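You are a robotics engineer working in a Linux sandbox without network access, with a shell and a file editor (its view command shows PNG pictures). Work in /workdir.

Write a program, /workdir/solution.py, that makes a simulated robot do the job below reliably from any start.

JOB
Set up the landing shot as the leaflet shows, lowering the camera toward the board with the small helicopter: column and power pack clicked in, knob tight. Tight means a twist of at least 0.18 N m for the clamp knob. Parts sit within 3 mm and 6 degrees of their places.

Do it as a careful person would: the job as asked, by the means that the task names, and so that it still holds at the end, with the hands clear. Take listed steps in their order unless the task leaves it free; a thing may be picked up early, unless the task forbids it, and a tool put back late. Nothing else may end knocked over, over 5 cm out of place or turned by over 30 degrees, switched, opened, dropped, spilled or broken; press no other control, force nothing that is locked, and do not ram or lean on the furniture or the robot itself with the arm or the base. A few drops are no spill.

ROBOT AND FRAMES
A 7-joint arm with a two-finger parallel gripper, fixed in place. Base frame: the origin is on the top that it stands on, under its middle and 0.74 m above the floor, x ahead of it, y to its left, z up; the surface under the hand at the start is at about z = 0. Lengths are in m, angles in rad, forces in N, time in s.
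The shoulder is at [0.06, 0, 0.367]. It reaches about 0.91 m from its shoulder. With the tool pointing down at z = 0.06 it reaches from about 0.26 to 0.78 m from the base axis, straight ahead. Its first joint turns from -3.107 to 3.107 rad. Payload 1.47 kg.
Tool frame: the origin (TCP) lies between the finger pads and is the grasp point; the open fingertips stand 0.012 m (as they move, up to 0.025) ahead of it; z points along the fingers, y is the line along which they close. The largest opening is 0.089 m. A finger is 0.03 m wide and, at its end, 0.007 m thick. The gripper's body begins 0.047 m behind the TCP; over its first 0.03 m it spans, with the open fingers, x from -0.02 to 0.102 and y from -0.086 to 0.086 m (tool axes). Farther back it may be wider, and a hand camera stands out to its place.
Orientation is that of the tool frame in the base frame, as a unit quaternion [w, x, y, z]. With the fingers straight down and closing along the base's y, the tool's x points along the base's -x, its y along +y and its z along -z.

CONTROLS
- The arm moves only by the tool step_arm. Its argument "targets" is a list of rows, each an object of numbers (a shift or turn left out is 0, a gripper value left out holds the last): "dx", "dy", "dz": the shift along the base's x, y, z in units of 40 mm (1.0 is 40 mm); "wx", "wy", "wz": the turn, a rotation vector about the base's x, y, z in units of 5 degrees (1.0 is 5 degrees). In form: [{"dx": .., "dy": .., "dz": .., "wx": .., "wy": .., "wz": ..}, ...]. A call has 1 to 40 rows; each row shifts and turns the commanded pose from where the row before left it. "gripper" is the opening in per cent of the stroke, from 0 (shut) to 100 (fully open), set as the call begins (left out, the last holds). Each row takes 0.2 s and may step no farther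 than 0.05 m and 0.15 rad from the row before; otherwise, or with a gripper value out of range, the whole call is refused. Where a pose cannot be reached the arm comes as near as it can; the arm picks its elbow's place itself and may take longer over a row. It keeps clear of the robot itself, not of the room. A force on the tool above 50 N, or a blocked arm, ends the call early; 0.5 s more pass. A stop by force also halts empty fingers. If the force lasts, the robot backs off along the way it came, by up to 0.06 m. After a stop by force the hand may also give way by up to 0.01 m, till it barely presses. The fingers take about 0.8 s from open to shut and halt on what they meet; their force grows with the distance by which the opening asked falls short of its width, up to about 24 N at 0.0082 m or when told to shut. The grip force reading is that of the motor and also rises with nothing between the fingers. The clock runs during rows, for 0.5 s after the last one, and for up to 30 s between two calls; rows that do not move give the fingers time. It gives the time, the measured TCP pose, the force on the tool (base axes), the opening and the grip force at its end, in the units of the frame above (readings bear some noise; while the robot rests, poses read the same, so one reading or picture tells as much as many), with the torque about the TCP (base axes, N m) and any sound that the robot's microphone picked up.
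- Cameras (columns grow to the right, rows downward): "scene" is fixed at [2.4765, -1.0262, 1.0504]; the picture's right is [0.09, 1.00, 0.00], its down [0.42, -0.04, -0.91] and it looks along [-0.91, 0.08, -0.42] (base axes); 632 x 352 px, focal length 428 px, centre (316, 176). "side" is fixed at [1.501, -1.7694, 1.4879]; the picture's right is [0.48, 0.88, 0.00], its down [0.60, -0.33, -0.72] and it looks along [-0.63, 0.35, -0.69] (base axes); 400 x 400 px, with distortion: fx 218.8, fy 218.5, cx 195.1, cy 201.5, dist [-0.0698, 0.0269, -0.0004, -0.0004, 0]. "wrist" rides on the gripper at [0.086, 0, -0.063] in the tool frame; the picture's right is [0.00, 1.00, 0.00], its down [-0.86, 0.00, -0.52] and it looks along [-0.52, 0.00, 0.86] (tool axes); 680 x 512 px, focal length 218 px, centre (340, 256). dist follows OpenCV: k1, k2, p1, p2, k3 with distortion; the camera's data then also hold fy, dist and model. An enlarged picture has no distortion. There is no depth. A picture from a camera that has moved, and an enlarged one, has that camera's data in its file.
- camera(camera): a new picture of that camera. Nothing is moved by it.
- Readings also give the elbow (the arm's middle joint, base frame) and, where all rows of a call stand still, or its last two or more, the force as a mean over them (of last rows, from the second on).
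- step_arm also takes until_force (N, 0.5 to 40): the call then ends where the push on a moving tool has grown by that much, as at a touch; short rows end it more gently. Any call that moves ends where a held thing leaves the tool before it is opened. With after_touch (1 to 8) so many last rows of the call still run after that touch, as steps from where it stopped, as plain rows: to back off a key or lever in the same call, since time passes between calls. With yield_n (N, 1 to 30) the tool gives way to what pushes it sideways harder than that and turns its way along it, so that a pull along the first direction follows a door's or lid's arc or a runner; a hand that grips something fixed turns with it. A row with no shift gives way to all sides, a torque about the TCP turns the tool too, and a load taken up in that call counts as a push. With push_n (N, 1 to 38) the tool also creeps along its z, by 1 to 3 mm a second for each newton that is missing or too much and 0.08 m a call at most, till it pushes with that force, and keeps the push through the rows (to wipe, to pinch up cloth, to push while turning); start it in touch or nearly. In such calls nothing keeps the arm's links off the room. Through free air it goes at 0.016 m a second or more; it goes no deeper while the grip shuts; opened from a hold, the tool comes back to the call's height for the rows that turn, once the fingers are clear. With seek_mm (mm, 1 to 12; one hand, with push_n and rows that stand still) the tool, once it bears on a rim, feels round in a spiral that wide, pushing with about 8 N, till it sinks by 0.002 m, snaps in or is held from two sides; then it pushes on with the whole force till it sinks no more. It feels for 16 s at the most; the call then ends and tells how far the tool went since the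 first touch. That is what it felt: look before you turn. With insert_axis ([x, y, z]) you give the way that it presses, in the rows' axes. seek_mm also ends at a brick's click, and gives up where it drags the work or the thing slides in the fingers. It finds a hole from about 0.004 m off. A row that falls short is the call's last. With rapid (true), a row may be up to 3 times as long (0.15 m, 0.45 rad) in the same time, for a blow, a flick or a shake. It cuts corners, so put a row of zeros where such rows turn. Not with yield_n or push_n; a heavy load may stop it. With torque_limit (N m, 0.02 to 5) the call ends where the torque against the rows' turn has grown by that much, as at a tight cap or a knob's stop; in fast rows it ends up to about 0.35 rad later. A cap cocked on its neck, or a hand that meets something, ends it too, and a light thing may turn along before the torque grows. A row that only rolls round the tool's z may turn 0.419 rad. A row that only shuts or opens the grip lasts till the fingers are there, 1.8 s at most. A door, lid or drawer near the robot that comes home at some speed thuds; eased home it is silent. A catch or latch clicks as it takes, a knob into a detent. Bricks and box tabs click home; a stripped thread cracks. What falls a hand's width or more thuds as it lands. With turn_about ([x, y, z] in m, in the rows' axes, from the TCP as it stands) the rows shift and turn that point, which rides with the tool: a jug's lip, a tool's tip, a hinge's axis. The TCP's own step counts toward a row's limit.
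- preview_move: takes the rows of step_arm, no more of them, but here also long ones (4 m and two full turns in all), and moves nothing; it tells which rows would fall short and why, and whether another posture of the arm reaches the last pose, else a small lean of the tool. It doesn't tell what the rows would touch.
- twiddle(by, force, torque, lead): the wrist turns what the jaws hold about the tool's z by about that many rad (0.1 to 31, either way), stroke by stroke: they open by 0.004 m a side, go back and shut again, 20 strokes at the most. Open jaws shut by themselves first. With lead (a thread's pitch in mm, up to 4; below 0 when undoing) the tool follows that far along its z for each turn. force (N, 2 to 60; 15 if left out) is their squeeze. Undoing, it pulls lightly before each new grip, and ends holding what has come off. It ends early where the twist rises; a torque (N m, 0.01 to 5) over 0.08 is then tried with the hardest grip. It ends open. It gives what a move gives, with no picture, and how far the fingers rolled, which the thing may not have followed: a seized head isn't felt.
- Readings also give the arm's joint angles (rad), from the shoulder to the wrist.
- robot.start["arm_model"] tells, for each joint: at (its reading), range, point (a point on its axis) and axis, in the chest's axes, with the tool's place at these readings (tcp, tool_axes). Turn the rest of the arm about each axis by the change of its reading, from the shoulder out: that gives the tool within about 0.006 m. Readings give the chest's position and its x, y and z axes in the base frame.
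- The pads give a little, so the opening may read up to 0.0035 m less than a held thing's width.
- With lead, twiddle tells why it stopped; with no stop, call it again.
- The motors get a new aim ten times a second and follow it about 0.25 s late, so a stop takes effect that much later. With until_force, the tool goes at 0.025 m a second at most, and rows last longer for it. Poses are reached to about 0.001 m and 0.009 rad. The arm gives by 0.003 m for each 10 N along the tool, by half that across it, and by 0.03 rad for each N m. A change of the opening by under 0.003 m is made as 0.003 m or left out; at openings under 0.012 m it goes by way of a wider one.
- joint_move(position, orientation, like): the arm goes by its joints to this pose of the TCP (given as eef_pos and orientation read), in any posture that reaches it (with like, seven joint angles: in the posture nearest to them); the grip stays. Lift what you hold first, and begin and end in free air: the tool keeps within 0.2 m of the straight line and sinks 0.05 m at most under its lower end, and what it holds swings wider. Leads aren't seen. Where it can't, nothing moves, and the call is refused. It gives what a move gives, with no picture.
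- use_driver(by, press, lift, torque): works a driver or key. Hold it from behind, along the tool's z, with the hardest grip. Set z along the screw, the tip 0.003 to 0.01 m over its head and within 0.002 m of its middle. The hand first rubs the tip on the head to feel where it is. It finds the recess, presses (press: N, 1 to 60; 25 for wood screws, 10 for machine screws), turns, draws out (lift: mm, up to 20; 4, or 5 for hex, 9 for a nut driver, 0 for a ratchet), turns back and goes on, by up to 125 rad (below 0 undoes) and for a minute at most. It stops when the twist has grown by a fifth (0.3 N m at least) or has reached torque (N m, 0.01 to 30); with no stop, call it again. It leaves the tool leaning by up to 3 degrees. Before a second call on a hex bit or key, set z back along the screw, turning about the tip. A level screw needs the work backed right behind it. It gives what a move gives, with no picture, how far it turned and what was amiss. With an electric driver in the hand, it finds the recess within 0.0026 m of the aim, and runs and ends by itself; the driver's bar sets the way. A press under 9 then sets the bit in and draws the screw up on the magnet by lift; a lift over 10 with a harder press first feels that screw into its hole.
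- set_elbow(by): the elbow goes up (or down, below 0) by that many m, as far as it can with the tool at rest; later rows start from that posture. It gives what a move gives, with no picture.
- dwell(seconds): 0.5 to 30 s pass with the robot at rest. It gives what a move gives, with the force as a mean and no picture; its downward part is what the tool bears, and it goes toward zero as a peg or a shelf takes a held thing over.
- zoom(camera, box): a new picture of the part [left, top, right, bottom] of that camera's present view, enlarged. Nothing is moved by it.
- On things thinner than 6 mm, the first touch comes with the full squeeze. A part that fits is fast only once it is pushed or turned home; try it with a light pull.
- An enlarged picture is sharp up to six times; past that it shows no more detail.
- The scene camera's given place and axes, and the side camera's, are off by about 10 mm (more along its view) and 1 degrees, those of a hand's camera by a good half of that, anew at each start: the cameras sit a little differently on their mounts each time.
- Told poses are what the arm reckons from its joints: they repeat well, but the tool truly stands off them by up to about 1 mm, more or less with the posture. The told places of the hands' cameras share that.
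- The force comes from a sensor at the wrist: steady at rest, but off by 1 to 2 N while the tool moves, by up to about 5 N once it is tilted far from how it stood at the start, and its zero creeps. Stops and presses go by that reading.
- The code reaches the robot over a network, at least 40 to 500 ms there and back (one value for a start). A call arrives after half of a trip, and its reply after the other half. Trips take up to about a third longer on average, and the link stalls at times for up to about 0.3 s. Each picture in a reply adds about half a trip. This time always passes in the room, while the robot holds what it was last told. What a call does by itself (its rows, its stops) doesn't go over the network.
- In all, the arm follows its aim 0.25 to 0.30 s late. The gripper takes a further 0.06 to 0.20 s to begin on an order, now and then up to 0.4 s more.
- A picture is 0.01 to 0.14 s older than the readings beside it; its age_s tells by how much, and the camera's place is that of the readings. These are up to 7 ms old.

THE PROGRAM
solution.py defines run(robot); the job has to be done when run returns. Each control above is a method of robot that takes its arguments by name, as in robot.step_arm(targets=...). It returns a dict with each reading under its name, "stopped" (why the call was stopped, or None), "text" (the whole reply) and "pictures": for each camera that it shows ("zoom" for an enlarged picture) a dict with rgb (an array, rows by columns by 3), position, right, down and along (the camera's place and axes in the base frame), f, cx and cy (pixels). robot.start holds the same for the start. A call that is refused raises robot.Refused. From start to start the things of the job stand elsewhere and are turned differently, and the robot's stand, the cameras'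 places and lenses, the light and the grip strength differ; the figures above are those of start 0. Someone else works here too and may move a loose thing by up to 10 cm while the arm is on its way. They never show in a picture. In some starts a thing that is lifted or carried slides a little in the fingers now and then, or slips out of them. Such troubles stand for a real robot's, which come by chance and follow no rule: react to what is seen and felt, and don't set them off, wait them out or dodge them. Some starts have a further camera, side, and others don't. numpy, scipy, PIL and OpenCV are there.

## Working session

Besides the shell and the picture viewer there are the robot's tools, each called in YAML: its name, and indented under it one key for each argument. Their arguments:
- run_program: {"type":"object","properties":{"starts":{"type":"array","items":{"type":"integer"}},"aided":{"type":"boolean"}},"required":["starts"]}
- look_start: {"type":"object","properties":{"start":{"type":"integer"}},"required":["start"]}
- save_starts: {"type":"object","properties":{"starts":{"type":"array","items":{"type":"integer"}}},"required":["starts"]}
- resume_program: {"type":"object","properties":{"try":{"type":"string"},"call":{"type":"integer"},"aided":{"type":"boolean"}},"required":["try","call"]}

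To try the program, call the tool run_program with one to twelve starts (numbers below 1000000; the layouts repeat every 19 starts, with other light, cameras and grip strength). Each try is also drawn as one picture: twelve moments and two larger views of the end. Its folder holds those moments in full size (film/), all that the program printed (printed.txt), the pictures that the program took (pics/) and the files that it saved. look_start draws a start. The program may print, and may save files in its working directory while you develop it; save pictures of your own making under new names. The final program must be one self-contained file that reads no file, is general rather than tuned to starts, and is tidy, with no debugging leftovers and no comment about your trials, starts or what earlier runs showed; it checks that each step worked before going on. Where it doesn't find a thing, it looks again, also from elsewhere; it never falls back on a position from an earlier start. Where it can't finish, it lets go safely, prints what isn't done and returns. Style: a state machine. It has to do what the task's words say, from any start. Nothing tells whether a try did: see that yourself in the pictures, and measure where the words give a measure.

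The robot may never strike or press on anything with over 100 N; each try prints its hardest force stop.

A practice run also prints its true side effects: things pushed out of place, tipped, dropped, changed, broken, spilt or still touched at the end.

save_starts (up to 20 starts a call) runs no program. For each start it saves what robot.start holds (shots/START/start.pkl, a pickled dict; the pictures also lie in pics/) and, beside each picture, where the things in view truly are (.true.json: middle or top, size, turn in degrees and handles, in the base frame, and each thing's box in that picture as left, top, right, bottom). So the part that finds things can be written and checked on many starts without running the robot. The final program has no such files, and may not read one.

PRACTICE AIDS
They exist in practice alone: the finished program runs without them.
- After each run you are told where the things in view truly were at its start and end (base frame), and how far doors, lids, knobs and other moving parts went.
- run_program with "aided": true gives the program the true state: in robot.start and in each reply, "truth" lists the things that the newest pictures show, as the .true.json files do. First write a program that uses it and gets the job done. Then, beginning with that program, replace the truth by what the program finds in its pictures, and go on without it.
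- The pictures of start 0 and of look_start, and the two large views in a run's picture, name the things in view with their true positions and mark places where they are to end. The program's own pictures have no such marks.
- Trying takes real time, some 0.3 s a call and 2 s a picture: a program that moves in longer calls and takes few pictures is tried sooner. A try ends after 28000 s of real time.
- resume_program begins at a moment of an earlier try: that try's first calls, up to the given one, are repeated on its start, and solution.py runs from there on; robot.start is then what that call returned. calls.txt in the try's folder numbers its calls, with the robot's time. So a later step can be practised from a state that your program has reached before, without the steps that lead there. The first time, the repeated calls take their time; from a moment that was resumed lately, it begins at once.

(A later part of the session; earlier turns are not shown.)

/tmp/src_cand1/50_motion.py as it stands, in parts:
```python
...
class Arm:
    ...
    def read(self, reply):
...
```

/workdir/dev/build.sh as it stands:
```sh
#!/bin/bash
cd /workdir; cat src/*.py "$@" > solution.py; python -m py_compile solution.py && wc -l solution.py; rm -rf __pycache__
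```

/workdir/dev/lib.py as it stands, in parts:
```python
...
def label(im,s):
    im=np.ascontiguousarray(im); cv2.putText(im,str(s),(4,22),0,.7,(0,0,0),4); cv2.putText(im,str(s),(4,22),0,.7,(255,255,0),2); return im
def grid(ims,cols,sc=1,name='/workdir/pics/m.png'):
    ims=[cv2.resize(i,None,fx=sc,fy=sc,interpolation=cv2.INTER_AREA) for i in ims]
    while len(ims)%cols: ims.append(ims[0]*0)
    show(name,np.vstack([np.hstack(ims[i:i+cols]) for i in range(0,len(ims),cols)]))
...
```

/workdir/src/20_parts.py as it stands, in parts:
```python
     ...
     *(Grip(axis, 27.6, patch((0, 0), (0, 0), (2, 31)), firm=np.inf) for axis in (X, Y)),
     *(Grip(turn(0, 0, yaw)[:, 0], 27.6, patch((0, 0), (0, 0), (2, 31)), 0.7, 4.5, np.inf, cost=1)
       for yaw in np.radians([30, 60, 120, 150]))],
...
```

```bash
cd /workdir && grep -v "swing\|  seat\|step_arm.*\]  ->\|== app\|== pick\|== set\|== carry\|_approach_\|REFUSED\|'gripper': [1-9]\|'until_force': 10" runs/057_start205/trace.txt | cut -c1-175 | head -150
```

```text
== choose_ t 0 call 73 cpu 10
  SCRIPT 0.044 3 way 25
  locate v003_pick_camera camera 0.85 err [-1.   0.   0.4] -179.8
   #82 step_arm 11 [ 25.5 -10.6 -47.5] {'until_force': 5} -> [601.9 196.   62.9] F [-0.6  0.3 -0.8] T [-120. -130.  -10.] w 66.3 
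   #83 step_arm 1 [0 0 0] {'gripper': 0.0} -> [601.6 196.3  63. ] F [-0.5  0.3 -0.8] T [-180. -120.  -30.] w 44.1 
  held v004_carry_camera sup [0.8] 0.8 2 change [ 1.2 -0.7  0.5] [-0.8 -2.3  0. ] err [-1.1  0.   1. ] -179.9
  held v005_set_down_camera sup [0.85] 0.85 2 change [-0.  -0.1  0.2] [0. 0. 0.] err [ 0.9 -1.1  1.6] 
   #91 step_arm 18 [  0.    0.  -34.9] {'until_force': 3} -> [485.8 -43.   37. ] F [-1.  -0.7 -2. ] T [ 250.   20. -110.] w 44.1 stopped in row 17: touch
  left 2.1
== choose_camera t 398.6 call 94 cpu 14
  locate v008_choose_camera camera 0.57 err [-0.3  0.6  0.4] tilt 89/90
  SCRIPT 0.0276 3 way 25
  locate v011_pick_camera camera 0.83 err [0.4 1.4 1.1] tilt 89/90
   #110 step_arm 11 [-24.  -14.4 -47.3] {'until_force': 5} -> [464.8  11.9  39. ] F [ 0.6 -1.6  2.6] T [ 330.  -80. -170.] w 49.2 
   #111 step_arm 1 [0 0 0] {'gripper': 0.0} -> [464.9  12.4  39.3] F [ 0.6 -1.4  2.8] T [ 330.  -70. -170.] w 27.6 
  held v012_carry_camera sup [0.61] 0.66 2 change [ 1.  -6.3 -4.5] [-1.8 -1.4  1.5] err [ 2.1 -4.5 -1.1] 
  held v013_set_down_camera sup [0.62] 0.62 2 change [ 0.1 -0.  -0.1] [ 0.  -0.1 -0. ] err [ 2.6 -5.2 -2.4] 
   #117 step_arm 18 [  0.   0. -35.] {'until_force': 3} -> [465.1  16.4  41.7] F [ 0.6 -0.9  2.4] T [ 220.  -70. -130.] w 27.6 stopped in row 18: touch
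  left -1.2
== choose_camera t 459.2 call 120 cpu 29
  locate v016_choose_camera camera 0.58 err [0.2 0.7 0.9] tilt 89/90
  SCRIPT 0.0276 3 way 25
  locate v019_pick_camera camera 0.87 err [0.8 2.  1.6] tilt 90/90
   #134 step_arm 11 [-24.5 -13.7 -47.2] {'until_force': 5} -> [463.9  18.3  39.8] F [ 0.8 -1.4  2.5] T [ 310.  -60. -170.] w 50.7 
   #135 step_arm 1 [0 0 0] {'gripper': 0.0} -> [464.4  18.4  39.9] F [ 0.6 -1.2  2.4] T [ 260. -110. -130.] w 27.6 
  held v020_carry_camera sup [0.51] 0.65 21 change [ 1.3 -7.  -4.8] [-1.9 -1.6  1.4] err [ 2.1 -4.7 -1.2] 
  held v021_set_down_camera sup [0.63] 0.63 2 change [ 0.1 -0.  -0.2] [-0.  -0.1 -0. ] err [ 1.1 -5.4 -2. ] 
   #141 step_arm 18 [  0.    0.  -34.9] {'until_force': 3} -> [465.4  17.1  42.2] F [ 0.6 -1.3  0.7] T [ 330.  -50. -150.] w 27.6 stopped in row 18: touch
  left -1.1
== choose_camera t 519.5 call 144 cpu 44
  locate v024_choose_camera camera 0.58 err [-0.4  0.1  0.4] tilt 89/90
  SCRIPT 0.0276 2 way 17
  locate v027_pick_camera camera 0.81 err [0.4 1.5 1.2] tilt 89/90
   #158 step_arm 12 [-24.2 -13.9 -47.4] {'until_force': 5} -> [464.2  16.5  40. ] F [ 1.1 -1.   2.3] T [ 250.  -10. -130.] w 50.7 
   #159 step_arm 1 [0 0 0] {'gripper': 0.0} -> [464.5  16.8  40.2] F [ 0.7 -1.   2.2] T [ 210.  -10. -140.] w 27.6 
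  held v028_carry_camera sup [0.5] 0.66 21 change [ 0.7 -6.7 -4.1] [-1.7 -1.1  1.1] err [ 1.4 -4.5 -1.8] 
  held v029_set_down_camera sup [0.7] 0.72 2 change [ 0.1  0.  -0. ] [ 0.1  0.  -0. ] err [ 3.6  3.8 -1.5] 
   #165 step_arm 18 [  0.    0.  -34.9] {'until_force': 3} -> [448.8 -59.8  44.7] F [ 0.  -0.5 -1.1] T [160.  10.   0.] w 27.6 stopped in row 17: touch
  left 0.4
== choose_camera t 583.8 call 168 cpu 60
  locate v032_choose_camera camera 0.52 err [-0.7  0.1  1. ] tilt 89/90
  SCRIPT 0.0276 3 way 38
  locate v035_pick_camera camera 0.93 err [-0.1 -0.1  1.3] tilt 89/90
   #182 step_arm 12 [-11.   25.4 -47.5] {'until_force': 5} -> [443.2 -52.9  38.7] F [-0.5 -0.4 -1.5] T [140. -40. -10.] w 50.7 
   #183 step_arm 1 [0 0 0] {'gripper': 0.0} -> [443.3 -53.1  39.1] F [-0.3 -0.2 -0.7] T [ 50. -10.  30.] w 27.6 
  TROUBLE the arm was stopped: stopped in row 10: the held thing left the tool; the commanded pose is now the measured one
== recover_camera t 623.8 call 184 cpu 74
== survey_camera t 625.2 call 185 cpu 74
  locate v037_survey_camera helicopter 0.17 err [ 72.1 -78.   -7.3] tilt 0/54
  locate v037_survey_camera camera 0.58 err [ 2.2 -0.2  4.6] tilt 89/90
  locate v038_survey_camera helicopter 0.09 err [-123.4 -131.8   -7.3] tilt 0/54
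  locate v039_survey_camera helicopter 0.24 err [-6.6 10.2 -7.2] tilt 0/54
  locate v042_survey_camera camera 0.53 err [-0.   2.2  2.3] tilt 89/90
  locate v044_survey_camera helicopter 0.13 err [-7.9  4.5 -7.2] tilt 0/54
  locate v046_survey_camera helicopter 0.04 err [-477.8   16.3   -7.3] tilt 0/54
  locate v047_survey_camera helicopter 0.11 err [-116.7 -144.7   -7.3] tilt 0/54
  locate v048_survey_camera helicopter 0.15 err [-5.6 -5.4 -7.3] tilt 0/54
  locate v049_survey_camera helicopter 0.17 err [-12.1  14.9  -7.2] tilt 0/54
  locate v051_survey_camera helicopter 0.26 err [ 18.3 -26.6  -7.3] tilt 0/54
  locate v052_survey_camera helicopter 0.04 err [ 27.3 379.5  -7.3] tilt 0/54
  locate v054_survey_camera helicopter 0.25 err [-15.7   5.1  -7.2] tilt 0/54
  locate v055_survey_camera helicopter 0.22 err [-11.5   8.9  -7.3] tilt 0/54
  locate v057_survey_camera helicopter 0.1 err [-117.5 -356.7   -7.2] tilt 0/54
  locate v058_survey_camera helicopter 0.05 err [316.9 294.9  -7.3] tilt 0/54
  locate v059_survey_camera helicopter 0.14 err [ 36.9 -80.4  -7.2] tilt 0/54
  locate v061_survey_camera helicopter 0.08 err [ 35.5 428.   -7.2] tilt 0/54
  locate v062_survey_camera helicopter 0.23 err [ 31.3 -47.3  -7.2] tilt 0/54
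  locate v063_survey_camera helicopter 0.0 
  locate v066_survey_camera helicopter 0.17 err [-0.8 10.8 -7.3] tilt 0/54
  locate v068_survey_camera helicopter 0.2 err [-111.4 -162.4   -1.5] tilt 148/54
  locate v071_survey_camera helicopter 0.72 err [-0.6  1.2  0. ] tilt 53/54
  locate v074_survey_camera helicopter 0.7 err [0.1 0.3 1.5] tilt 53/54
== choose_camera t 729.5 call 243 cpu 120
```

```bash
cd /workdir && sed -i 's/0.7, 4.5, np.inf, cost=1)/0.7, 4.5, np.inf, cost=2)/' src/20_parts.py && grep -n "cost=2" src/20_parts.py; (OMP_NUM_THREADS=1 timeout 570 python dev/sim.py 0 10 > /tmp/a.txt 2>&1 &) ; OMP_NUM_THREADS=1 timeout 570 python dev/sim.py 10 19 > /tmp/b.txt 2>&1; sleep 30; cat /tmp/a.txt /tmp/b.txt
```

```text
194:     *(Grip(turn(0, 0, yaw)[:, 0], 27.6, patch((0, 0), (0, 0), (2, 31)), 0.7, 4.5, np.inf, cost=2)
  0 ok   tries 9  45
  1 ok   tries 9  46
  2 ok   tries 11  66
  3 ok   tries 10  40
  4 ok   tries 10  46
  5 ok   tries 11  60
  6 ok   tries 11  39
  7 ok   tries 10  38
  8 ok   tries 9  38
 10 ok   tries 10  47
 11 ok   tries 9  62
 12 ok   tries 10  41
 13 ok   tries 11  46
 14 ok   tries 9  37
 15 ok   tries 10  42
 16 ok   tries 10  44
 17 ok   tries 9  41
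 18 ok   tries 12  59
```

```bash
cd /workdir && sleep 20; tail -1 /tmp/a.txt; pgrep -f sim.py; awk 'length>120 {print FILENAME": "FNR}' src/*.py; dev/build.sh; cp solution.py dev/final_candidate_2.py; diff dev/final_candidate_1.py solution.py
```

```text
  9 ok   tries 9  44
2061 solution.py
401c401,402
<     [box(55, 55, 0, 14), box(48, 48, 14, 26), box(42, 42, 26, 40), box(127, 27, 47, 59), box(29.5, 29.5, 40, 69.5)],
---
>     [box(27.4, 27.4, 15, 26), box(42, 42, 26, 40), box(127, 27, 47, 59), box(29.5, 29.5, 40, 69.5),
>      *(box(10, 10, 0, 26, x, y) for x, y in itertools.product((-22.6, 22.6), repeat=2))],
403c404,407
<      *corner_grips((29.5, 0, 0), (0, 29.5, 0), [(0, 0, 67)])],
---
>      *corner_grips((29.5, 0, 0), (0, 29.5, 0), [(0, 0, 67)]),
>      Grip(UP, 54.5, patch((-12, 12), (-12, 12), (42, 42)), firm=np.inf),
>      Grip(X, 27.4, patch((0, 0), (-12, 12), (15, 26)), firm=np.inf),
>      Grip(Y, 27.4, patch((-12, 12), (0, 0), (15, 26)), firm=np.inf)],
435c439,441
<      *(Grip(axis, 27.6, patch((0, 0), (0, 0), (2, 31)), firm=np.inf) for axis in (X, Y))],
---
>      *(Grip(axis, 27.6, patch((0, 0), (0, 0), (2, 31)), firm=np.inf) for axis in (X, Y)),
>      *(Grip(turn(0, 0, yaw)[:, 0], 27.6, patch((0, 0), (0, 0), (2, 31)), 0.7, 4.5, np.inf, cost=2)
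>        for yaw in np.radians([30, 60, 120, 150]))],
```

run_program:
  starts: [212,213,214,215,216,217,218,219,220,221,222,224]
  aided: false

```text
start 212: the program ran to its end; ended at 748 s after 391 calls; force stops 0; side effects: none; picture: runs/058_start212/film.png
truly, at the start (base frame, m): black boulder middle [0.26, 0.067, 0.015], turned -11.0 degrees; white boulder middle [0.226, -0.011, 0.015], turned 47.0 degrees; small helicopter middle [0.249, 0.185, 0.035], turned 97.0 degrees; camera bracket middle [0.676, -0.005, 0.009], turned -169.0 degrees; ring lamp middle [0.696, 0.159, 0.017], turned 142.0 degrees; descent camera middle [0.595, 0.036, 0.038], turned 84.0 degrees; column middle [0.111, 0.277, 0.015], turned -157.0 degrees; clamp knob middle [0.374, -0.013, 0.009], turned -158.0 degrees; power pack middle [0.341, 0.048, 0.01], turned 12.0 degrees; camera rig leaflet middle [0.507, 0.443, 0.133], turned 1.0 degrees
truly, at the end (base frame, m): black boulder middle [0.334, 0.149, 0.033], turned -1.0 degrees; white boulder middle [0.508, 0.205, 0.033], turned -2.0 degrees; small helicopter middle [0.421, 0.165, 0.053], turned 0.0 degrees; camera bracket middle [0.42, 0.211, 0.167], turned 0.0 degrees; ring lamp middle [0.42, 0.164, 0.171], turned 149.0 degrees; descent camera middle [0.42, 0.164, 0.194], turned -179.0 degrees; column middle [0.42, 0.27, 0.104], turned 0.0 degrees; clamp knob middle [0.42, 0.27, 0.185], turned -140.0 degrees; power pack middle [0.42, 0.164, 0.235], turned -179.0 degrees; camera rig leaflet middle [0.507, 0.443, 0.133], turned 1.0 degrees
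The landing shot is set up.

start 213: the program ran to its end; ended at 822 s after 412 calls; force stops 0; side effects: none; picture: runs/058_start213/film.png
truly, at the start (base frame, m): black boulder middle [0.25, 0.105, 0.015], turned 46.0 degrees; white boulder middle [0.171, 0.1, 0.015], turned 83.0 degrees; small helicopter middle [0.287, 0.378, 0.035], turned -77.0 degrees; camera bracket middle [0.723, 0.335, 0.009], turned 92.0 degrees; ring lamp middle [0.722, 0.232, 0.017], turned 58.0 degrees; descent camera middle [0.659, 0.07, 0.038], turned -177.0 degrees; column middle [0.198, 0.28, 0.015], turned 10.0 degrees; clamp knob middle [0.65, 0.138, 0.009], turned -96.0 degrees; power pack middle [0.731, 0.412, 0.01], turned -174.0 degrees
truly, at the end (base frame, m): black boulder middle [0.383, 0.249, 0.033], turned 1.0 degrees; white boulder middle [0.558, 0.304, 0.033], turned 1.0 degrees; small helicopter middle [0.47, 0.265, 0.053], turned 180.0 degrees; camera bracket middle [0.47, 0.311, 0.167], turned 0.0 degrees; ring lamp middle [0.47, 0.265, 0.171], turned 75.0 degrees; descent camera middle [0.47, 0.264, 0.194], turned -180.0 degrees; column middle [0.47, 0.37, 0.104], turned 180.0 degrees; clamp knob middle [0.47, 0.37, 0.185], turned -81.0 degrees; power pack middle [0.47, 0.264, 0.235], turned -180.0 degrees
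pick: the arm was stopped: stopped in row 7: the held thing left the tool; the commanded pose is now the measured one
The landing shot is set up.

start 214: the program ran to its end; ended at 949 s after 466 calls; force stops 1, the hardest at 50 N; side effects: none; picture: runs/058_start214/film.png
truly, at the start (base frame, m): black boulder middle [0.199, -0.258, 0.015], turned 13.0 degrees; white boulder middle [0.157, -0.139, 0.015], turned -7.0 degrees; small helicopter middle [0.289, -0.09, 0.035], turned -47.0 degrees; camera bracket middle [0.808, -0.287, 0.009], turned -3.0 degrees; ring lamp middle [0.763, -0.43, 0.017], turned -48.0 degrees; descent camera middle [0.551, -0.448, 0.038], turned 154.0 degrees; column middle [0.373, 0.128, 0.015], turned -164.0 degrees; clamp knob middle [0.543, -0.36, 0.009], turned -23.0 degrees; power pack middle [0.35, -0.381, 0.01], turned -82.0 degrees; camera rig leaflet middle [0.66, -0.004, 0.133], turned -45.0 degrees
truly, at the end (base frame, m): black boulder middle [0.377, -0.166, 0.033], turned -45.0 degrees; white boulder middle [0.539, -0.249, 0.033], turned -46.0 degrees; small helicopter middle [0.449, -0.216, 0.053], turned -45.0 degrees; camera bracket middle [0.482, -0.183, 0.167], turned -45.0 degrees; ring lamp middle [0.449, -0.216, 0.171], turned 91.0 degrees; descent camera middle [0.449, -0.216, 0.194], turned 135.0 degrees; column middle [0.523, -0.141, 0.104], turned 135.0 degrees; clamp knob middle [0.523, -0.141, 0.185], turned -27.0 degrees; power pack middle [0.449, -0.216, 0.235], turned 136.0 degrees; camera rig leaflet middle [0.66, -0.004, 0.133], turned -45.0 degrees
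carry: the arm was stopped: the held thing left the tool; the commanded pose is now the measured one
pick: the arm was stopped: stopped in row 8: the held thing left the tool; the commanded pose is now the measured one
The landing shot is set up.

start 215: the program ran to its end; ended at 830 s after 399 calls; force stops 1, the hardest at 50 N; side effects: none; picture: runs/058_start215/film.png
truly, at the start (base frame, m): black boulder middle [0.379, -0.031, 0.015], turned 27.0 degrees; white boulder middle [0.169, -0.007, 0.015], turned 55.0 degrees; small helicopter middle [0.19, 0.195, 0.035], turned -26.0 degrees; camera bracket middle [0.762, 0.076, 0.009], turned -175.0 degrees; ring lamp middle [0.755, 0.203, 0.017], turned -157.0 degrees; descent camera middle [0.873, 0.206, 0.038], turned -85.0 degrees; column middle [0.456, 0.063, 0.015], turned 4.0 degrees; clamp knob middle [0.645, 0.001, 0.009], turned -96.0 degrees; power pack middle [0.64, 0.307, 0.01], turned -74.0 degrees; camera rig leaflet middle [0.47, 0.464, 0.133], turned 0.0 degrees
truly, at the end (base frame, m): black boulder middle [0.384, 0.151, 0.033], turned 0.0 degrees; white boulder middle [0.558, 0.205, 0.033], turned 0.0 degrees; small helicopter middle [0.47, 0.165, 0.053], turned 0.0 degrees; camera bracket middle [0.47, 0.211, 0.167], turned 0.0 degrees; ring lamp middle [0.47, 0.165, 0.171], turned -150.0 degrees; descent camera middle [0.47, 0.165, 0.194], turned -178.0 degrees; column middle [0.47, 0.27, 0.104], turned -180.0 degrees; clamp knob middle [0.47, 0.27, 0.185], turned -76.0 degrees; power pack middle [0.47, 0.165, 0.235], turned -178.0 degrees
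The landing shot is set up.

start 216: the program ran to its end; ended at 753 s after 374 calls; force stops 1, the hardest at 50 N; side effects: none; picture: runs/058_start216/film.png
truly, at the start (base frame, m): black boulder middle [0.254, 0.114, 0.015], turned 44.0 degrees; white boulder middle [0.105, 0.245, 0.015], turned 46.0 degrees; small helicopter middle [0.135, 0.408, 0.035], turned 104.0 degrees; camera bracket middle [0.7, 0.375, 0.009], turned -103.0 degrees; ring lamp middle [0.641, 0.173, 0.017], turned -87.0 degrees; descent camera middle [0.772, 0.276, 0.038], turned 111.0 degrees; column middle [0.328, 0.422, 0.015], turned 9.0 degrees; clamp knob middle [0.553, 0.147, 0.009], turned 93.0 degrees; power pack middle [0.785, 0.043, 0.01], turned -94.0 degrees
truly, at the end (base frame, m): black boulder middle [0.382, 0.25, 0.033], turned 0.0 degrees; white boulder middle [0.558, 0.305, 0.033], turned 0.0 degrees; small helicopter middle [0.471, 0.265, 0.053], turned 0.0 degrees; camera bracket middle [0.47, 0.311, 0.167], turned 0.0 degrees; ring lamp middle [0.469, 0.265, 0.171], turned -69.0 degrees; descent camera middle [0.47, 0.264, 0.194], turned 0.0 degrees; column middle [0.47, 0.37, 0.104], turned 180.0 degrees; clamp knob middle [0.47, 0.37, 0.185], turned 106.0 degrees; power pack middle [0.47, 0.264, 0.235], turned 180.0 degrees
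The landing shot is set up.

start 217: the program ran to its end; ended at 1202 s after 514 calls; force stops 0; side effects: none; picture: runs/058_start217/film.png
truly, at the start (base frame, m): black boulder middle [0.272, 0.155, 0.015], turned -3.0 degrees; white boulder middle [0.263, 0.004, 0.015], turned 47.0 degrees; small helicopter middle [0.335, 0.331, 0.035], turned -64.0 degrees; camera bracket middle [0.829, 0.256, 0.009], turned 74.0 degrees; ring lamp middle [0.731, 0.092, 0.017], turned 44.0 degrees; descent camera middle [0.846, 0.081, 0.038], turned 76.0 degrees; column middle [0.414, 0.075, 0.015], turned -178.0 degrees; clamp knob middle [0.632, 0.038, 0.009], turned -179.0 degrees; power pack middle [0.72, 0.214, 0.01], turned 89.0 degrees
truly, at the end (base frame, m): black boulder middle [0.434, 0.2, 0.033], turned 0.0 degrees; white boulder middle [0.607, 0.255, 0.033], turned 0.0 degrees; small helicopter middle [0.52, 0.215, 0.053], turned 0.0 degrees; camera bracket middle [0.52, 0.261, 0.167], turned 0.0 degrees; ring lamp middle [0.521, 0.215, 0.171], turned 164.0 degrees; descent camera middle [0.521, 0.216, 0.194], turned -2.0 degrees; column middle [0.52, 0.32, 0.104], turned -180.0 degrees; clamp knob middle [0.52, 0.32, 0.185], turned -160.0 degrees; power pack middle [0.521, 0.216, 0.235], turned 178.0 degrees; camera rig leaflet middle [0.52, 0.514, 0.133], turned 0.0 degrees
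carry: the arm was stopped: the held thing left the tool; the commanded pose is now the measured one
pick: the arm was stopped: stopped in row 3: the held thing left the tool; the commanded pose is now the measured one
carry: the arm was stopped: the held thing left the tool; the commanded pose is now the measured one
The landing shot is set up.

start 218: the program ran to its end; ended at 666 s after 348 calls; force stops 1, the hardest at 50 N; side effects: none; picture: runs/058_start218/film.png
truly, at the start (base frame, m): black boulder middle [0.59, 0.281, 0.015], turned -108.0 degrees; white boulder middle [0.47, 0.399, 0.015], turned -62.0 degrees; small helicopter middle [0.731, 0.237, 0.035], turned 136.0 degrees; camera bracket middle [0.464, -0.29, 0.009], turned 62.0 degrees; ring lamp middle [0.31, -0.133, 0.017], turned -25.0 degrees; descent camera middle [0.309, 0.094, 0.038], turned 105.0 degrees; column middle [0.413, 0.359, 0.015], turned 141.0 degrees; clamp knob middle [0.217, -0.063, 0.009], turned 110.0 degrees; power pack middle [0.261, 0.038, 0.01], turned 66.0 degrees
truly, at the end (base frame, m): white boulder middle [0.459, 0.026, 0.033], turned -135.0 degrees; small helicopter middle [0.491, 0.117, 0.053], turned 45.0 degrees; camera bracket middle [0.524, 0.084, 0.167], turned -135.0 degrees; ring lamp middle [0.492, 0.117, 0.171], turned 3.0 degrees; descent camera middle [0.492, 0.118, 0.194], turned 46.0 degrees; column middle [0.566, 0.042, 0.104], turned -135.0 degrees; clamp knob middle [0.566, 0.042, 0.185], turned -69.0 degrees; power pack middle [0.492, 0.118, 0.236], turned 45.0 degrees; camera rig leaflet middle [0.678, -0.093, 0.133], turned -131.0 degrees
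The landing shot is set up.

start 219: the program ran to its end; ended at 857 s after 379 calls; force stops 0; side effects: none; picture: runs/058_start219/film.png
truly, at the start (base frame, m): black boulder middle [0.239, 0.193, 0.015], turned 4.0 degrees; white boulder middle [0.272, -0.018, 0.015], turned 76.0 degrees; small helicopter middle [0.163, 0.318, 0.035], turned -178.0 degrees; camera bracket middle [0.713, 0.017, 0.009], turned -14.0 degrees; ring lamp middle [0.786, 0.343, 0.017], turned -138.0 degrees; descent camera middle [0.894, -0.014, 0.038], turned -120.0 degrees; column middle [0.308, 0.245, 0.015], turned -94.0 degrees; clamp knob middle [0.768, 0.156, 0.009], turned -5.0 degrees; power pack middle [0.493, -0.044, 0.01], turned -18.0 degrees
truly, at the end (base frame, m): black boulder middle [0.434, 0.151, 0.033], turned 0.0 degrees; white boulder middle [0.607, 0.205, 0.033], turned 1.0 degrees; small helicopter middle [0.521, 0.165, 0.053], turned -180.0 degrees; camera bracket middle [0.52, 0.211, 0.167], turned 0.0 degrees; ring lamp middle [0.521, 0.165, 0.171], turned -27.0 degrees; descent camera middle [0.521, 0.165, 0.194], turned 180.0 degrees; column middle [0.52, 0.27, 0.104], turned -180.0 degrees; clamp knob middle [0.52, 0.27, 0.185], turned 133.0 degrees; power pack middle [0.521, 0.165, 0.236], turned 180.0 degrees; camera rig leaflet middle [0.503, 0.464, 0.133], turned 2.0 degrees
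The landing shot is set up.

start 220: the program ran to its end; ended at 853 s after 449 calls; force stops 0; side effects: none; picture: runs/058_start220/film.png
truly, at the start (base frame, m): black boulder middle [0.616, -0.357, 0.015], turned 174.0 degrees; white boulder middle [0.733, -0.293, 0.015], turned 169.0 degrees; small helicopter middle [0.55, -0.454, 0.035], turned 67.0 degrees; camera bracket middle [0.236, -0.164, 0.009], turned -127.0 degrees; ring lamp middle [0.407, 0.01, 0.017], turned 83.0 degrees; descent camera middle [0.306, -0.081, 0.038], turned -45.0 degrees; column middle [0.621, -0.207, 0.015], turned 101.0 degrees; power pack middle [0.461, -0.124, 0.01], turned 112.0 degrees
truly, at the end (base frame, m): black boulder middle [0.541, -0.33, 0.033], turned 132.0 degrees; small helicopter middle [0.47, -0.279, 0.053], turned 135.0 degrees; camera bracket middle [0.438, -0.312, 0.167], turned 135.0 degrees; ring lamp middle [0.468, -0.281, 0.19], turned 50.0 degrees; descent camera middle [0.306, -0.081, 0.038], turned -45.0 degrees; column middle [0.396, -0.353, 0.104], turned 135.0 degrees; clamp knob middle [0.396, -0.353, 0.185], turned 8.0 degrees; power pack middle [0.461, -0.124, 0.01], turned 112.0 degrees
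carry: the arm was stopped: the held thing left the tool; the commanded pose is now the measured one
The lamp does not show.
The lamp does not show.
The lamp does not show.
Not done: lamp, camera, power pack

start 221: the program ran to its end; ended at 1031 s after 477 calls; force stops 0; side effects: none; picture: runs/058_start221/film.png
truly, at the start (base frame, m): black boulder middle [0.659, 0.075, 0.015], turned -167.0 degrees; white boulder middle [0.779, -0.038, 0.015], turned -122.0 degrees; small helicopter middle [0.645, -0.022, 0.035], turned -175.0 degrees; camera bracket middle [0.243, -0.22, 0.009], turned -88.0 degrees; ring lamp middle [0.206, -0.085, 0.017], turned -27.0 degrees; descent camera middle [0.323, -0.114, 0.038], turned -52.0 degrees; column middle [0.754, -0.289, 0.015], turned 103.0 degrees; clamp knob middle [0.215, 0.052, 0.009], turned 7.0 degrees; power pack middle [0.062, -0.211, 0.01], turned 4.0 degrees; camera rig leaflet middle [0.462, -0.382, 0.133], turned -178.0 degrees
truly, at the end (base frame, m): black boulder middle [0.568, -0.1, 0.033], turned 180.0 degrees; white boulder middle [0.395, -0.155, 0.033], turned -174.0 degrees; small helicopter middle [0.48, -0.115, 0.053], turned -180.0 degrees; camera bracket middle [0.48, -0.161, 0.167], turned 180.0 degrees; ring lamp middle [0.481, -0.115, 0.171], turned 105.0 degrees; descent camera middle [0.481, -0.115, 0.194], turned 0.0 degrees; column middle [0.48, -0.22, 0.104], turned 0.0 degrees; clamp knob middle [0.48, -0.22, 0.185], turned -3.0 degrees; power pack middle [0.447, -0.167, 0.031], turned -95.0 degrees; camera rig leaflet middle [0.462, -0.382, 0.133], turned -178.0 degrees
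carry: the arm was stopped: the held thing left the tool; the commanded pose is now the measured one
choose: no way to grasp the power pack
choose: no way to grasp the power pack
choose: no way to grasp the power pack
choose: no way to grasp the power pack
choose: no way to grasp the power pack
choose: no way to grasp the power pack
choose: no way to grasp the power pack
choose: no way to grasp the power pack
choose: no way to grasp the power pack
choose: no way to grasp the power pack
Not done: power pack

start 222: the program ran to its end; ended at 877 s after 394 calls; force stops 0; side effects: none; picture: runs/058_start222/film.png
truly, at the start (base frame, m): black boulder middle [0.161, 0.252, 0.015], turned 38.0 degrees; white boulder middle [0.07, 0.237, 0.015], turned 86.0 degrees; small helicopter middle [0.323, 0.1, 0.035], turned -91.0 degrees; camera bracket middle [0.786, 0.172, 0.009], turned 41.0 degrees; ring lamp middle [0.481, 0.07, 0.017], turned 107.0 degrees; descent camera middle [0.6, 0.209, 0.038], turned 49.0 degrees; column middle [0.106, 0.336, 0.015], turned -16.0 degrees; clamp knob middle [0.49, 0.004, 0.009], turned 95.0 degrees; power pack middle [0.621, 0.485, 0.01], turned -113.0 degrees; camera rig leaflet middle [0.289, 0.526, 0.133], turned -3.0 degrees
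truly, at the end (base frame, m): black boulder middle [0.283, 0.25, 0.033], turned -1.0 degrees; white boulder middle [0.458, 0.305, 0.033], turned 0.0 degrees; small helicopter middle [0.37, 0.265, 0.053], turned -180.0 degrees; camera bracket middle [0.37, 0.311, 0.167], turned 0.0 degrees; ring lamp middle [0.37, 0.265, 0.171], turned 149.0 degrees; descent camera middle [0.37, 0.264, 0.194], turned 2.0 degrees; column middle [0.37, 0.37, 0.104], turned 0.0 degrees; clamp knob middle [0.37, 0.37, 0.185], turned 154.0 degrees; power pack middle [0.37, 0.264, 0.235], turned -178.0 degrees; camera rig leaflet middle [0.289, 0.526, 0.133], turned -3.0 degrees
The landing shot is set up.

start 224: the program ran to its end; ended at 736 s after 366 calls; force stops 0; side effects: none; picture: runs/058_start224/film.png
truly, at the start (base frame, m): black boulder middle [0.315, 0.054, 0.015], turned 56.0 degrees; small helicopter middle [0.248, 0.178, 0.035], turned 132.0 degrees; camera bracket middle [0.742, 0.355, 0.009], turned 67.0 degrees; ring lamp middle [0.65, 0.074, 0.017], turned 88.0 degrees; descent camera middle [0.616, 0.191, 0.038], turned -113.0 degrees; column middle [0.231, 0.389, 0.015], turned -134.0 degrees; clamp knob middle [0.449, 0.135, 0.009], turned 109.0 degrees; power pack middle [0.778, 0.251, 0.01], turned -119.0 degrees; camera rig leaflet middle [0.407, 0.568, 0.133], turned 0.0 degrees
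truly, at the end (base frame, m): black boulder middle [0.333, 0.25, 0.033], turned 0.0 degrees; white boulder middle [0.508, 0.306, 0.033], turned 0.0 degrees; small helicopter middle [0.42, 0.266, 0.053], turned 0.0 degrees; camera bracket middle [0.42, 0.311, 0.167], turned 0.0 degrees; ring lamp middle [0.421, 0.266, 0.171], turned 118.0 degrees; descent camera middle [0.421, 0.266, 0.194], turned 179.0 degrees; column middle [0.42, 0.37, 0.104], turned 180.0 degrees; clamp knob middle [0.42, 0.37, 0.185], turned 127.0 degrees; power pack middle [0.421, 0.266, 0.235], turned -1.0 degrees
The landing shot is set up.
```

View /workdir/runs/058_start220/film.png

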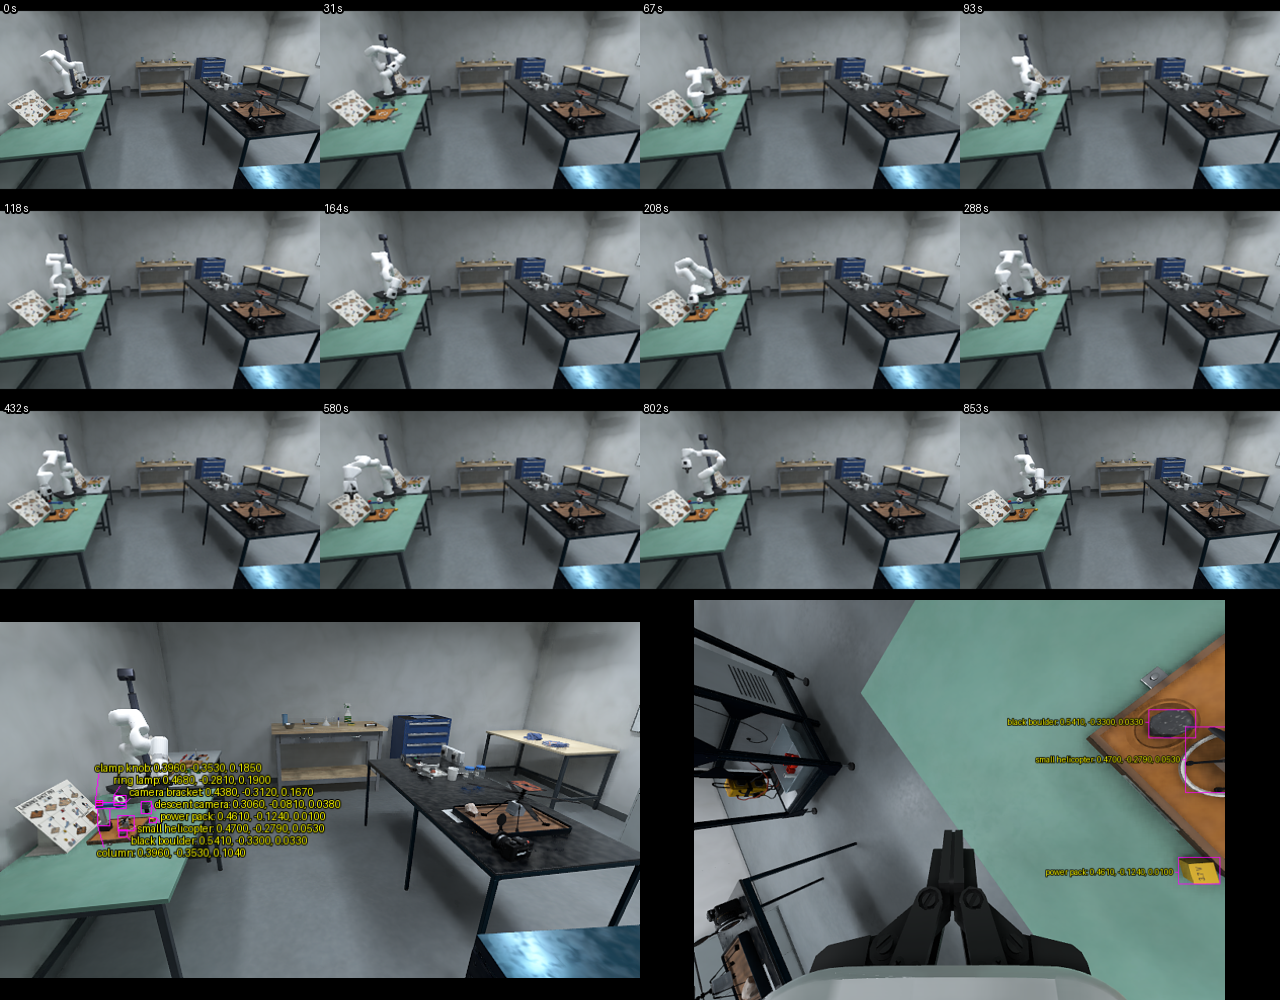

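View /workdir/runs/058_start221/film.png

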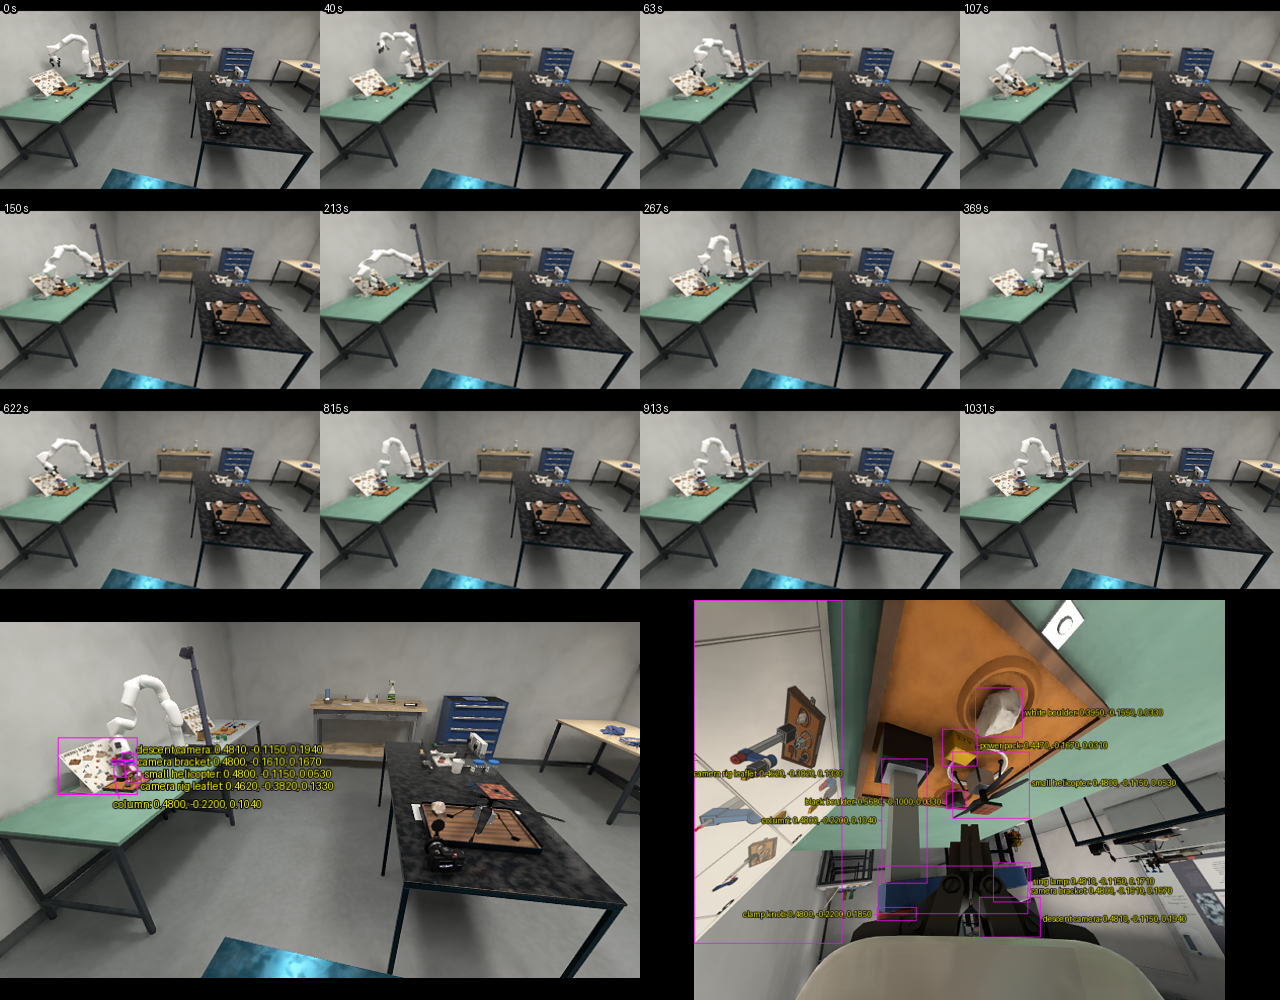

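```bash
cd /workdir && for s in 220 221; do echo; awk '{printf "%s:%s:%s ", $1,$2,substr($4,1,1)}' runs/058_start$s/calls.txt | cut -d' ' -f 245-420; ls runs/058_start$s/pics/*.png | sed 's/.*\///; s/.png//' | tail -130 | tr '\n' ' '; done
```

```text
245:564.1:j 246:564.1:c 247:565.9:j 248:566.0:c 249:566.2:z 250:568.7:j 251:570.4:j 252:572.2:j 253:572.3:c 254:572.5:z 255:573.7:z 256:577.1:j 257:579.5:j 258:579.6:c 259:579.8:z 260:581.0:z 261:582.1:z 262:585.4:j 263:585.5:c 264:587.6:j 265:587.7:c 266:587.9:z 267:590.6:j 268:592.1:j 269:592.2:c 270:592.3:z 271:595.8:j 272:595.9:c 273:596.1:z 274:599.4:j 275:599.5:c 276:599.7:z 277:600.9:z 278:602.2:z 279:605.7:j 280:605.8:z 281:608.7:j 282:608.7:z 283:610.0:j 284:614.7:j 285:614.8:z 286:620.6:j 287:621.9:j 288:622.0:c 289:623.8:j 290:623.9:c 291:624.1:z 292:625.2:z 293:628.9:j 294:629.0:c 295:631.9:j 296:632.0:c 297:634.5:j 298:635.9:j 299:636.0:c 300:639.0:j 301:639.1:c 302:641.2:j 303:641.3:c 304:641.5:z 305:642.7:z 306:646.0:j 307:646.0:c 308:646.2:z 309:647.5:z 310:650.8:j 311:650.9:c 312:651.1:z 313:654.1:j 314:654.1:c 315:654.4:z 316:657.3:j 317:657.4:c 318:657.5:z 319:658.9:z 320:664.5:j 321:666.4:j 322:666.5:c 323:666.6:z 324:667.9:z 325:670.7:j 326:674.1:j 327:674.2:c 328:674.4:z 329:675.5:z 330:676.6:z 331:680.6:j 332:680.7:c 333:683.6:j 334:683.6:c 335:683.8:z 336:687.1:j 337:689.8:j 338:689.9:c 339:690.1:z 340:691.4:z 341:696.2:j 342:696.3:c 343:696.5:z 344:700.1:j 345:700.2:z 346:704.0:j 347:704.0:z 348:705.1:j 349:710.2:j 350:710.2:z 351:713.0:j 352:713.1:c 353:713.3:z 354:716.5:j 355:716.6:c 356:722.1:j 357:722.2:c 358:722.3:z 359:723.6:z 360:726.2:j 361:726.3:c 362:728.5:j 363:728.5:c 364:731.0:j 365:732.4:j 366:732.5:c 367:735.6:j 368:735.6:c 369:740.8:j 370:743.1:j 371:745.5:j 372:747.8:j 373:748.9:j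 374:750.8:j 375:752.6:j 376:752.6:c 377:754.3:j 378:754.4:c 379:754.6:z 380:757.6:j 381:757.7:c 382:757.9:z 383:761.2:j 384:761.3:c 385:761.5:z 386:766.5:j 387:768.3:j 388:768.4:c 389:768.6:z 390:769.8:z 391:773.4:j 392:775.2:j 393:777.8:j 394:777.8:c 395:778.0:z 396:779.3:z 397:780.5:z 398:784.5:j 399:784.5:c 400:786.6:j 401:786.7:c 402:786.9:z 403:796.4:j 404:797.9:j 405:799.9:j 406:801.8:j 407:803.0:j 408:804.2:j 409:806.0:j 410:806.0:c 411:806.2:z 412:811.1:j 413:813.0:j 414:815.0:j 415:817.0:j 416:817.0:z 417:819.1:j 418:820.9:j 419:821.0:z 420:824.0:j
194_zoom 201_zoom 210_zoom 213_zoom 222_zoom 224_zoom 230_wrist 231_zoom 233_zoom 239_zoom 249_zoom 251_zoom 263_zoom 264_zoom 266_zoom 267_zoom 270_wrist 271_zoom 273_zoom 279_zoom 284_wrist 285_zoom 287_wrist 289_wrist 291_wrist 293_wrist 294_zoom 298_wrist 299_zoom 300_zoom 304_wrist 305_zoom 306_zoom 307_zoom 309_wrist 311_wrist 312_zoom 315_wrist 316_zoom 318_wrist 319_zoom 321_wrist 322_zoom 323_zoom 324_zoom 326_zoom 328_zoom 332_zoom 335_wrist 337_wrist 338_zoom 339_zoom 341_wrist 343_wrist 346_wrist 348_wrist 350_wrist 351_zoom 352_zoom 354_wrist 355_zoom 356_zoom 359_wrist 360_zoom 362_wrist 363_zoom 365_wrist 366_zoom 367_zoom 370_wrist 371_zoom 372_zoom 375_wrist 376_zoom 377_zoom 378_zoom 380_wrist 383_wrist 384_zoom 387_wrist 388_zoom 389_zoom 391_wrist 392_zoom 394_zoom 396_zoom 399_zoom 401_wrist 402_zoom 404_wrist 407_wrist 408_zoom 409_zoom 411_wrist 413_wrist 416_wrist 418_wrist 430_wrist 432_wrist 433_zoom 435_wrist 436_zoom 439_wrist 440_zoom 443_wrist 444_zoom 445_zoom 449_wrist 450_zoom 451_zoom 452_zoom 454_wrist 456_wrist 457_zoom 466_wrist 467_zoom 472_zoom 475_zoom 477_zoom 479_wrist 481_wrist 483_wrist 485_wrist 486_zoom 487_zoom 489_wrist 490_zoom 493_wrist 496_wrist 498_wrist 
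245:568.6:z 246:575.7:s 247:577.7:j 248:579.5:j 249:581.4:j 250:583.3:j 251:585.1:j 252:586.8:j 253:587.0:c 254:587.2:z 255:588.3:s 256:588.4:z 257:588.7:p 258:589.6:s 259:592.5:s 260:594.5:s 261:596.8:s 262:597.0:z 263:599.1:j 264:600.6:j 265:603.3:j 266:603.4:z 267:605.1:s 268:605.2:z 269:606.3:s 270:610.7:s 271:612.0:s 272:614.1:s 273:615.2:j 274:616.8:j 275:617.0:z 276:621.7:j 277:621.9:z 278:625.4:s 279:626.5:j 280:629.7:j 281:630.9:j 282:631.0:c 283:631.3:z 284:632.6:s 285:632.8:z 286:633.4:p 287:634.2:s 288:637.1:s 289:639.0:s 290:641.3:s 291:641.4:z 292:642.9:j 293:644.5:j 294:645.6:j 295:645.7:z 296:647.9:s 297:648.0:z 298:649.1:s 299:654.2:s 300:655.2:s 301:656.5:s 302:658.6:s 303:659.8:j 304:661.4:j 305:661.5:z 306:666.3:j 307:666.4:z 308:670.5:s 309:674.2:j 310:675.6:j 311:675.8:c 312:676.0:z 313:678.3:s 314:678.4:z 315:678.9:p 316:680.6:s 317:683.5:s 318:685.0:s 319:687.3:s 320:687.4:z 321:688.6:j 322:692.6:j 323:692.8:z 324:695.9:s 325:700.1:s 326:701.3:s 327:703.4:s 328:704.9:s 329:707.0:j 330:709.3:j 331:711.2:j 332:712.4:j 333:712.5:z 334:714.4:j 335:717.3:j 336:717.5:z 337:719.6:j 338:721.5:j 339:721.6:z 340:730.7:s 341:732.8:j 342:734.2:j 343:736.8:j 344:738.8:j 345:740.5:j 346:740.6:c 347:740.9:z 348:742.1:s 349:742.2:z 350:742.7:p 351:743.6:s 352:747.3:s 353:748.8:s 354:751.1:s 355:751.2:z 356:753.1:j 357:754.6:j 358:755.9:s 359:758.0:j 360:758.1:c 361:758.4:z 362:762.9:j 363:763.0:z 364:764.4:j 365:766.1:j 366:767.1:j 367:767.2:z 368:768.5:j 369:773.5:j 370:774.5:j 371:774.7:z 372:783.8:s 373:789.1:j 374:790.1:j 375:790.2:z 376:791.5:j 377:796.1:j 378:796.3:z 379:799.3:j 380:801.6:j 381:801.8:z 382:810.6:s 383:814.1:j 384:815.1:j 385:815.2:z 386:816.4:j 387:821.1:j 388:821.3:z 389:823.9:j 390:825.3:j 391:825.4:z 392:834.8:s 393:838.3:j 394:839.3:j 395:839.4:z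 396:840.6:j 397:845.3:j 398:845.4:z 399:848.2:j 400:850.9:j 401:852.0:j 402:852.2:z 403:861.3:s 404:864.7:j 405:865.7:j 406:865.9:z 407:867.1:j 408:871.8:j 409:871.9:z 410:875.2:j 411:877.1:j 412:877.2:z 413:887.2:s 414:890.6:j 415:891.7:j 416:891.8:z 417:893.0:j 418:897.7:j 419:897.8:z 420:899.9:j
032_zoom 033_zoom 035_zoom 036_zoom 037_zoom 040_wrist 041_zoom 044_wrist 045_zoom 049_wrist 050_zoom 052_zoom 059_zoom 063_zoom 065_zoom 074_zoom 077_zoom 081_wrist 082_zoom 084_zoom 092_zoom 094_zoom 096_zoom 106_zoom 110_zoom 114_wrist 115_zoom 117_zoom 124_zoom 127_zoom 129_zoom 136_zoom 138_zoom 143_wrist 144_zoom 146_zoom 153_zoom 157_zoom 160_zoom 183_zoom 185_zoom 191_wrist 192_zoom 194_zoom 200_zoom 205_zoom 207_zoom 215_zoom 217_zoom 221_wrist 223_zoom 225_zoom 231_zoom 241_zoom 248_zoom 251_zoom 253_zoom 255_wrist 256_zoom 258_zoom 265_zoom 269_zoom 271_zoom 285_zoom 286_zoom 289_zoom 290_zoom 298_wrist 299_zoom 302_zoom 308_zoom 312_zoom 314_zoom 321_zoom 324_zoom 329_wrist 330_zoom 332_zoom 338_zoom 342_zoom 344_zoom 353_zoom 355_zoom 359_wrist 360_zoom 362_zoom 368_zoom 372_zoom 382_zoom 385_zoom 388_zoom 396_wrist 397_zoom 399_zoom 405_zoom 410_wrist 411_zoom 413_zoom 417_zoom 422_zoom 426_zoom 429_zoom 432_zoom 437_zoom 440_zoom 443_zoom 447_zoom 450_zoom 454_zoom 459_zoom 462_zoom 465_zoom 469_zoom 472_zoom 476_zoom 481_zoom 484_zoom 488_zoom 492_zoom 495_zoom 498_zoom 503_zoom 506_zoom 509_zoom 513_zoom 516_zoom 519_zoom 524_zoom 527_zoom 530_zoom 
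```

```bash
cd /workdir && python - <<'E'
exec(open('dev/lib.py').read())
L=lambda s,n:label(cv2.imread(f'runs/058_start{s}/pics/{n}.png')[...,::-1],f'{s} {n}')
grid([L(220,n) for n in('279_zoom','284_wrist','285_zoom')]+[L(221,n) for n in('410_wrist','413_zoom','417_zoom')],3,.75)
E
sed -n 225,246p runs/058_start220/calls.txt | tr '\n' ';'
```

```text
225 540.4 s joint_move;226 540.5 s camera;227 540.7 s zoom;228 541.6 s step_arm;229 541.7 s zoom;230 541.9 s preview_move;231 542.7 s step_arm;232 545.8 s step_arm;233 547.5 s step_arm;234 549.7 s step_arm;235 549.9 s zoom;236 552.4 s joint_move;237 552.8 s step_arm;238 556.0 s joint_move;239 556.0 s camera;240 556.2 s zoom;241 559.4 s joint_move;242 559.4 s camera;243 560.9 s joint_move;244 561.0 s camera;245 564.1 s joint_move;246 564.1 s camera;
```

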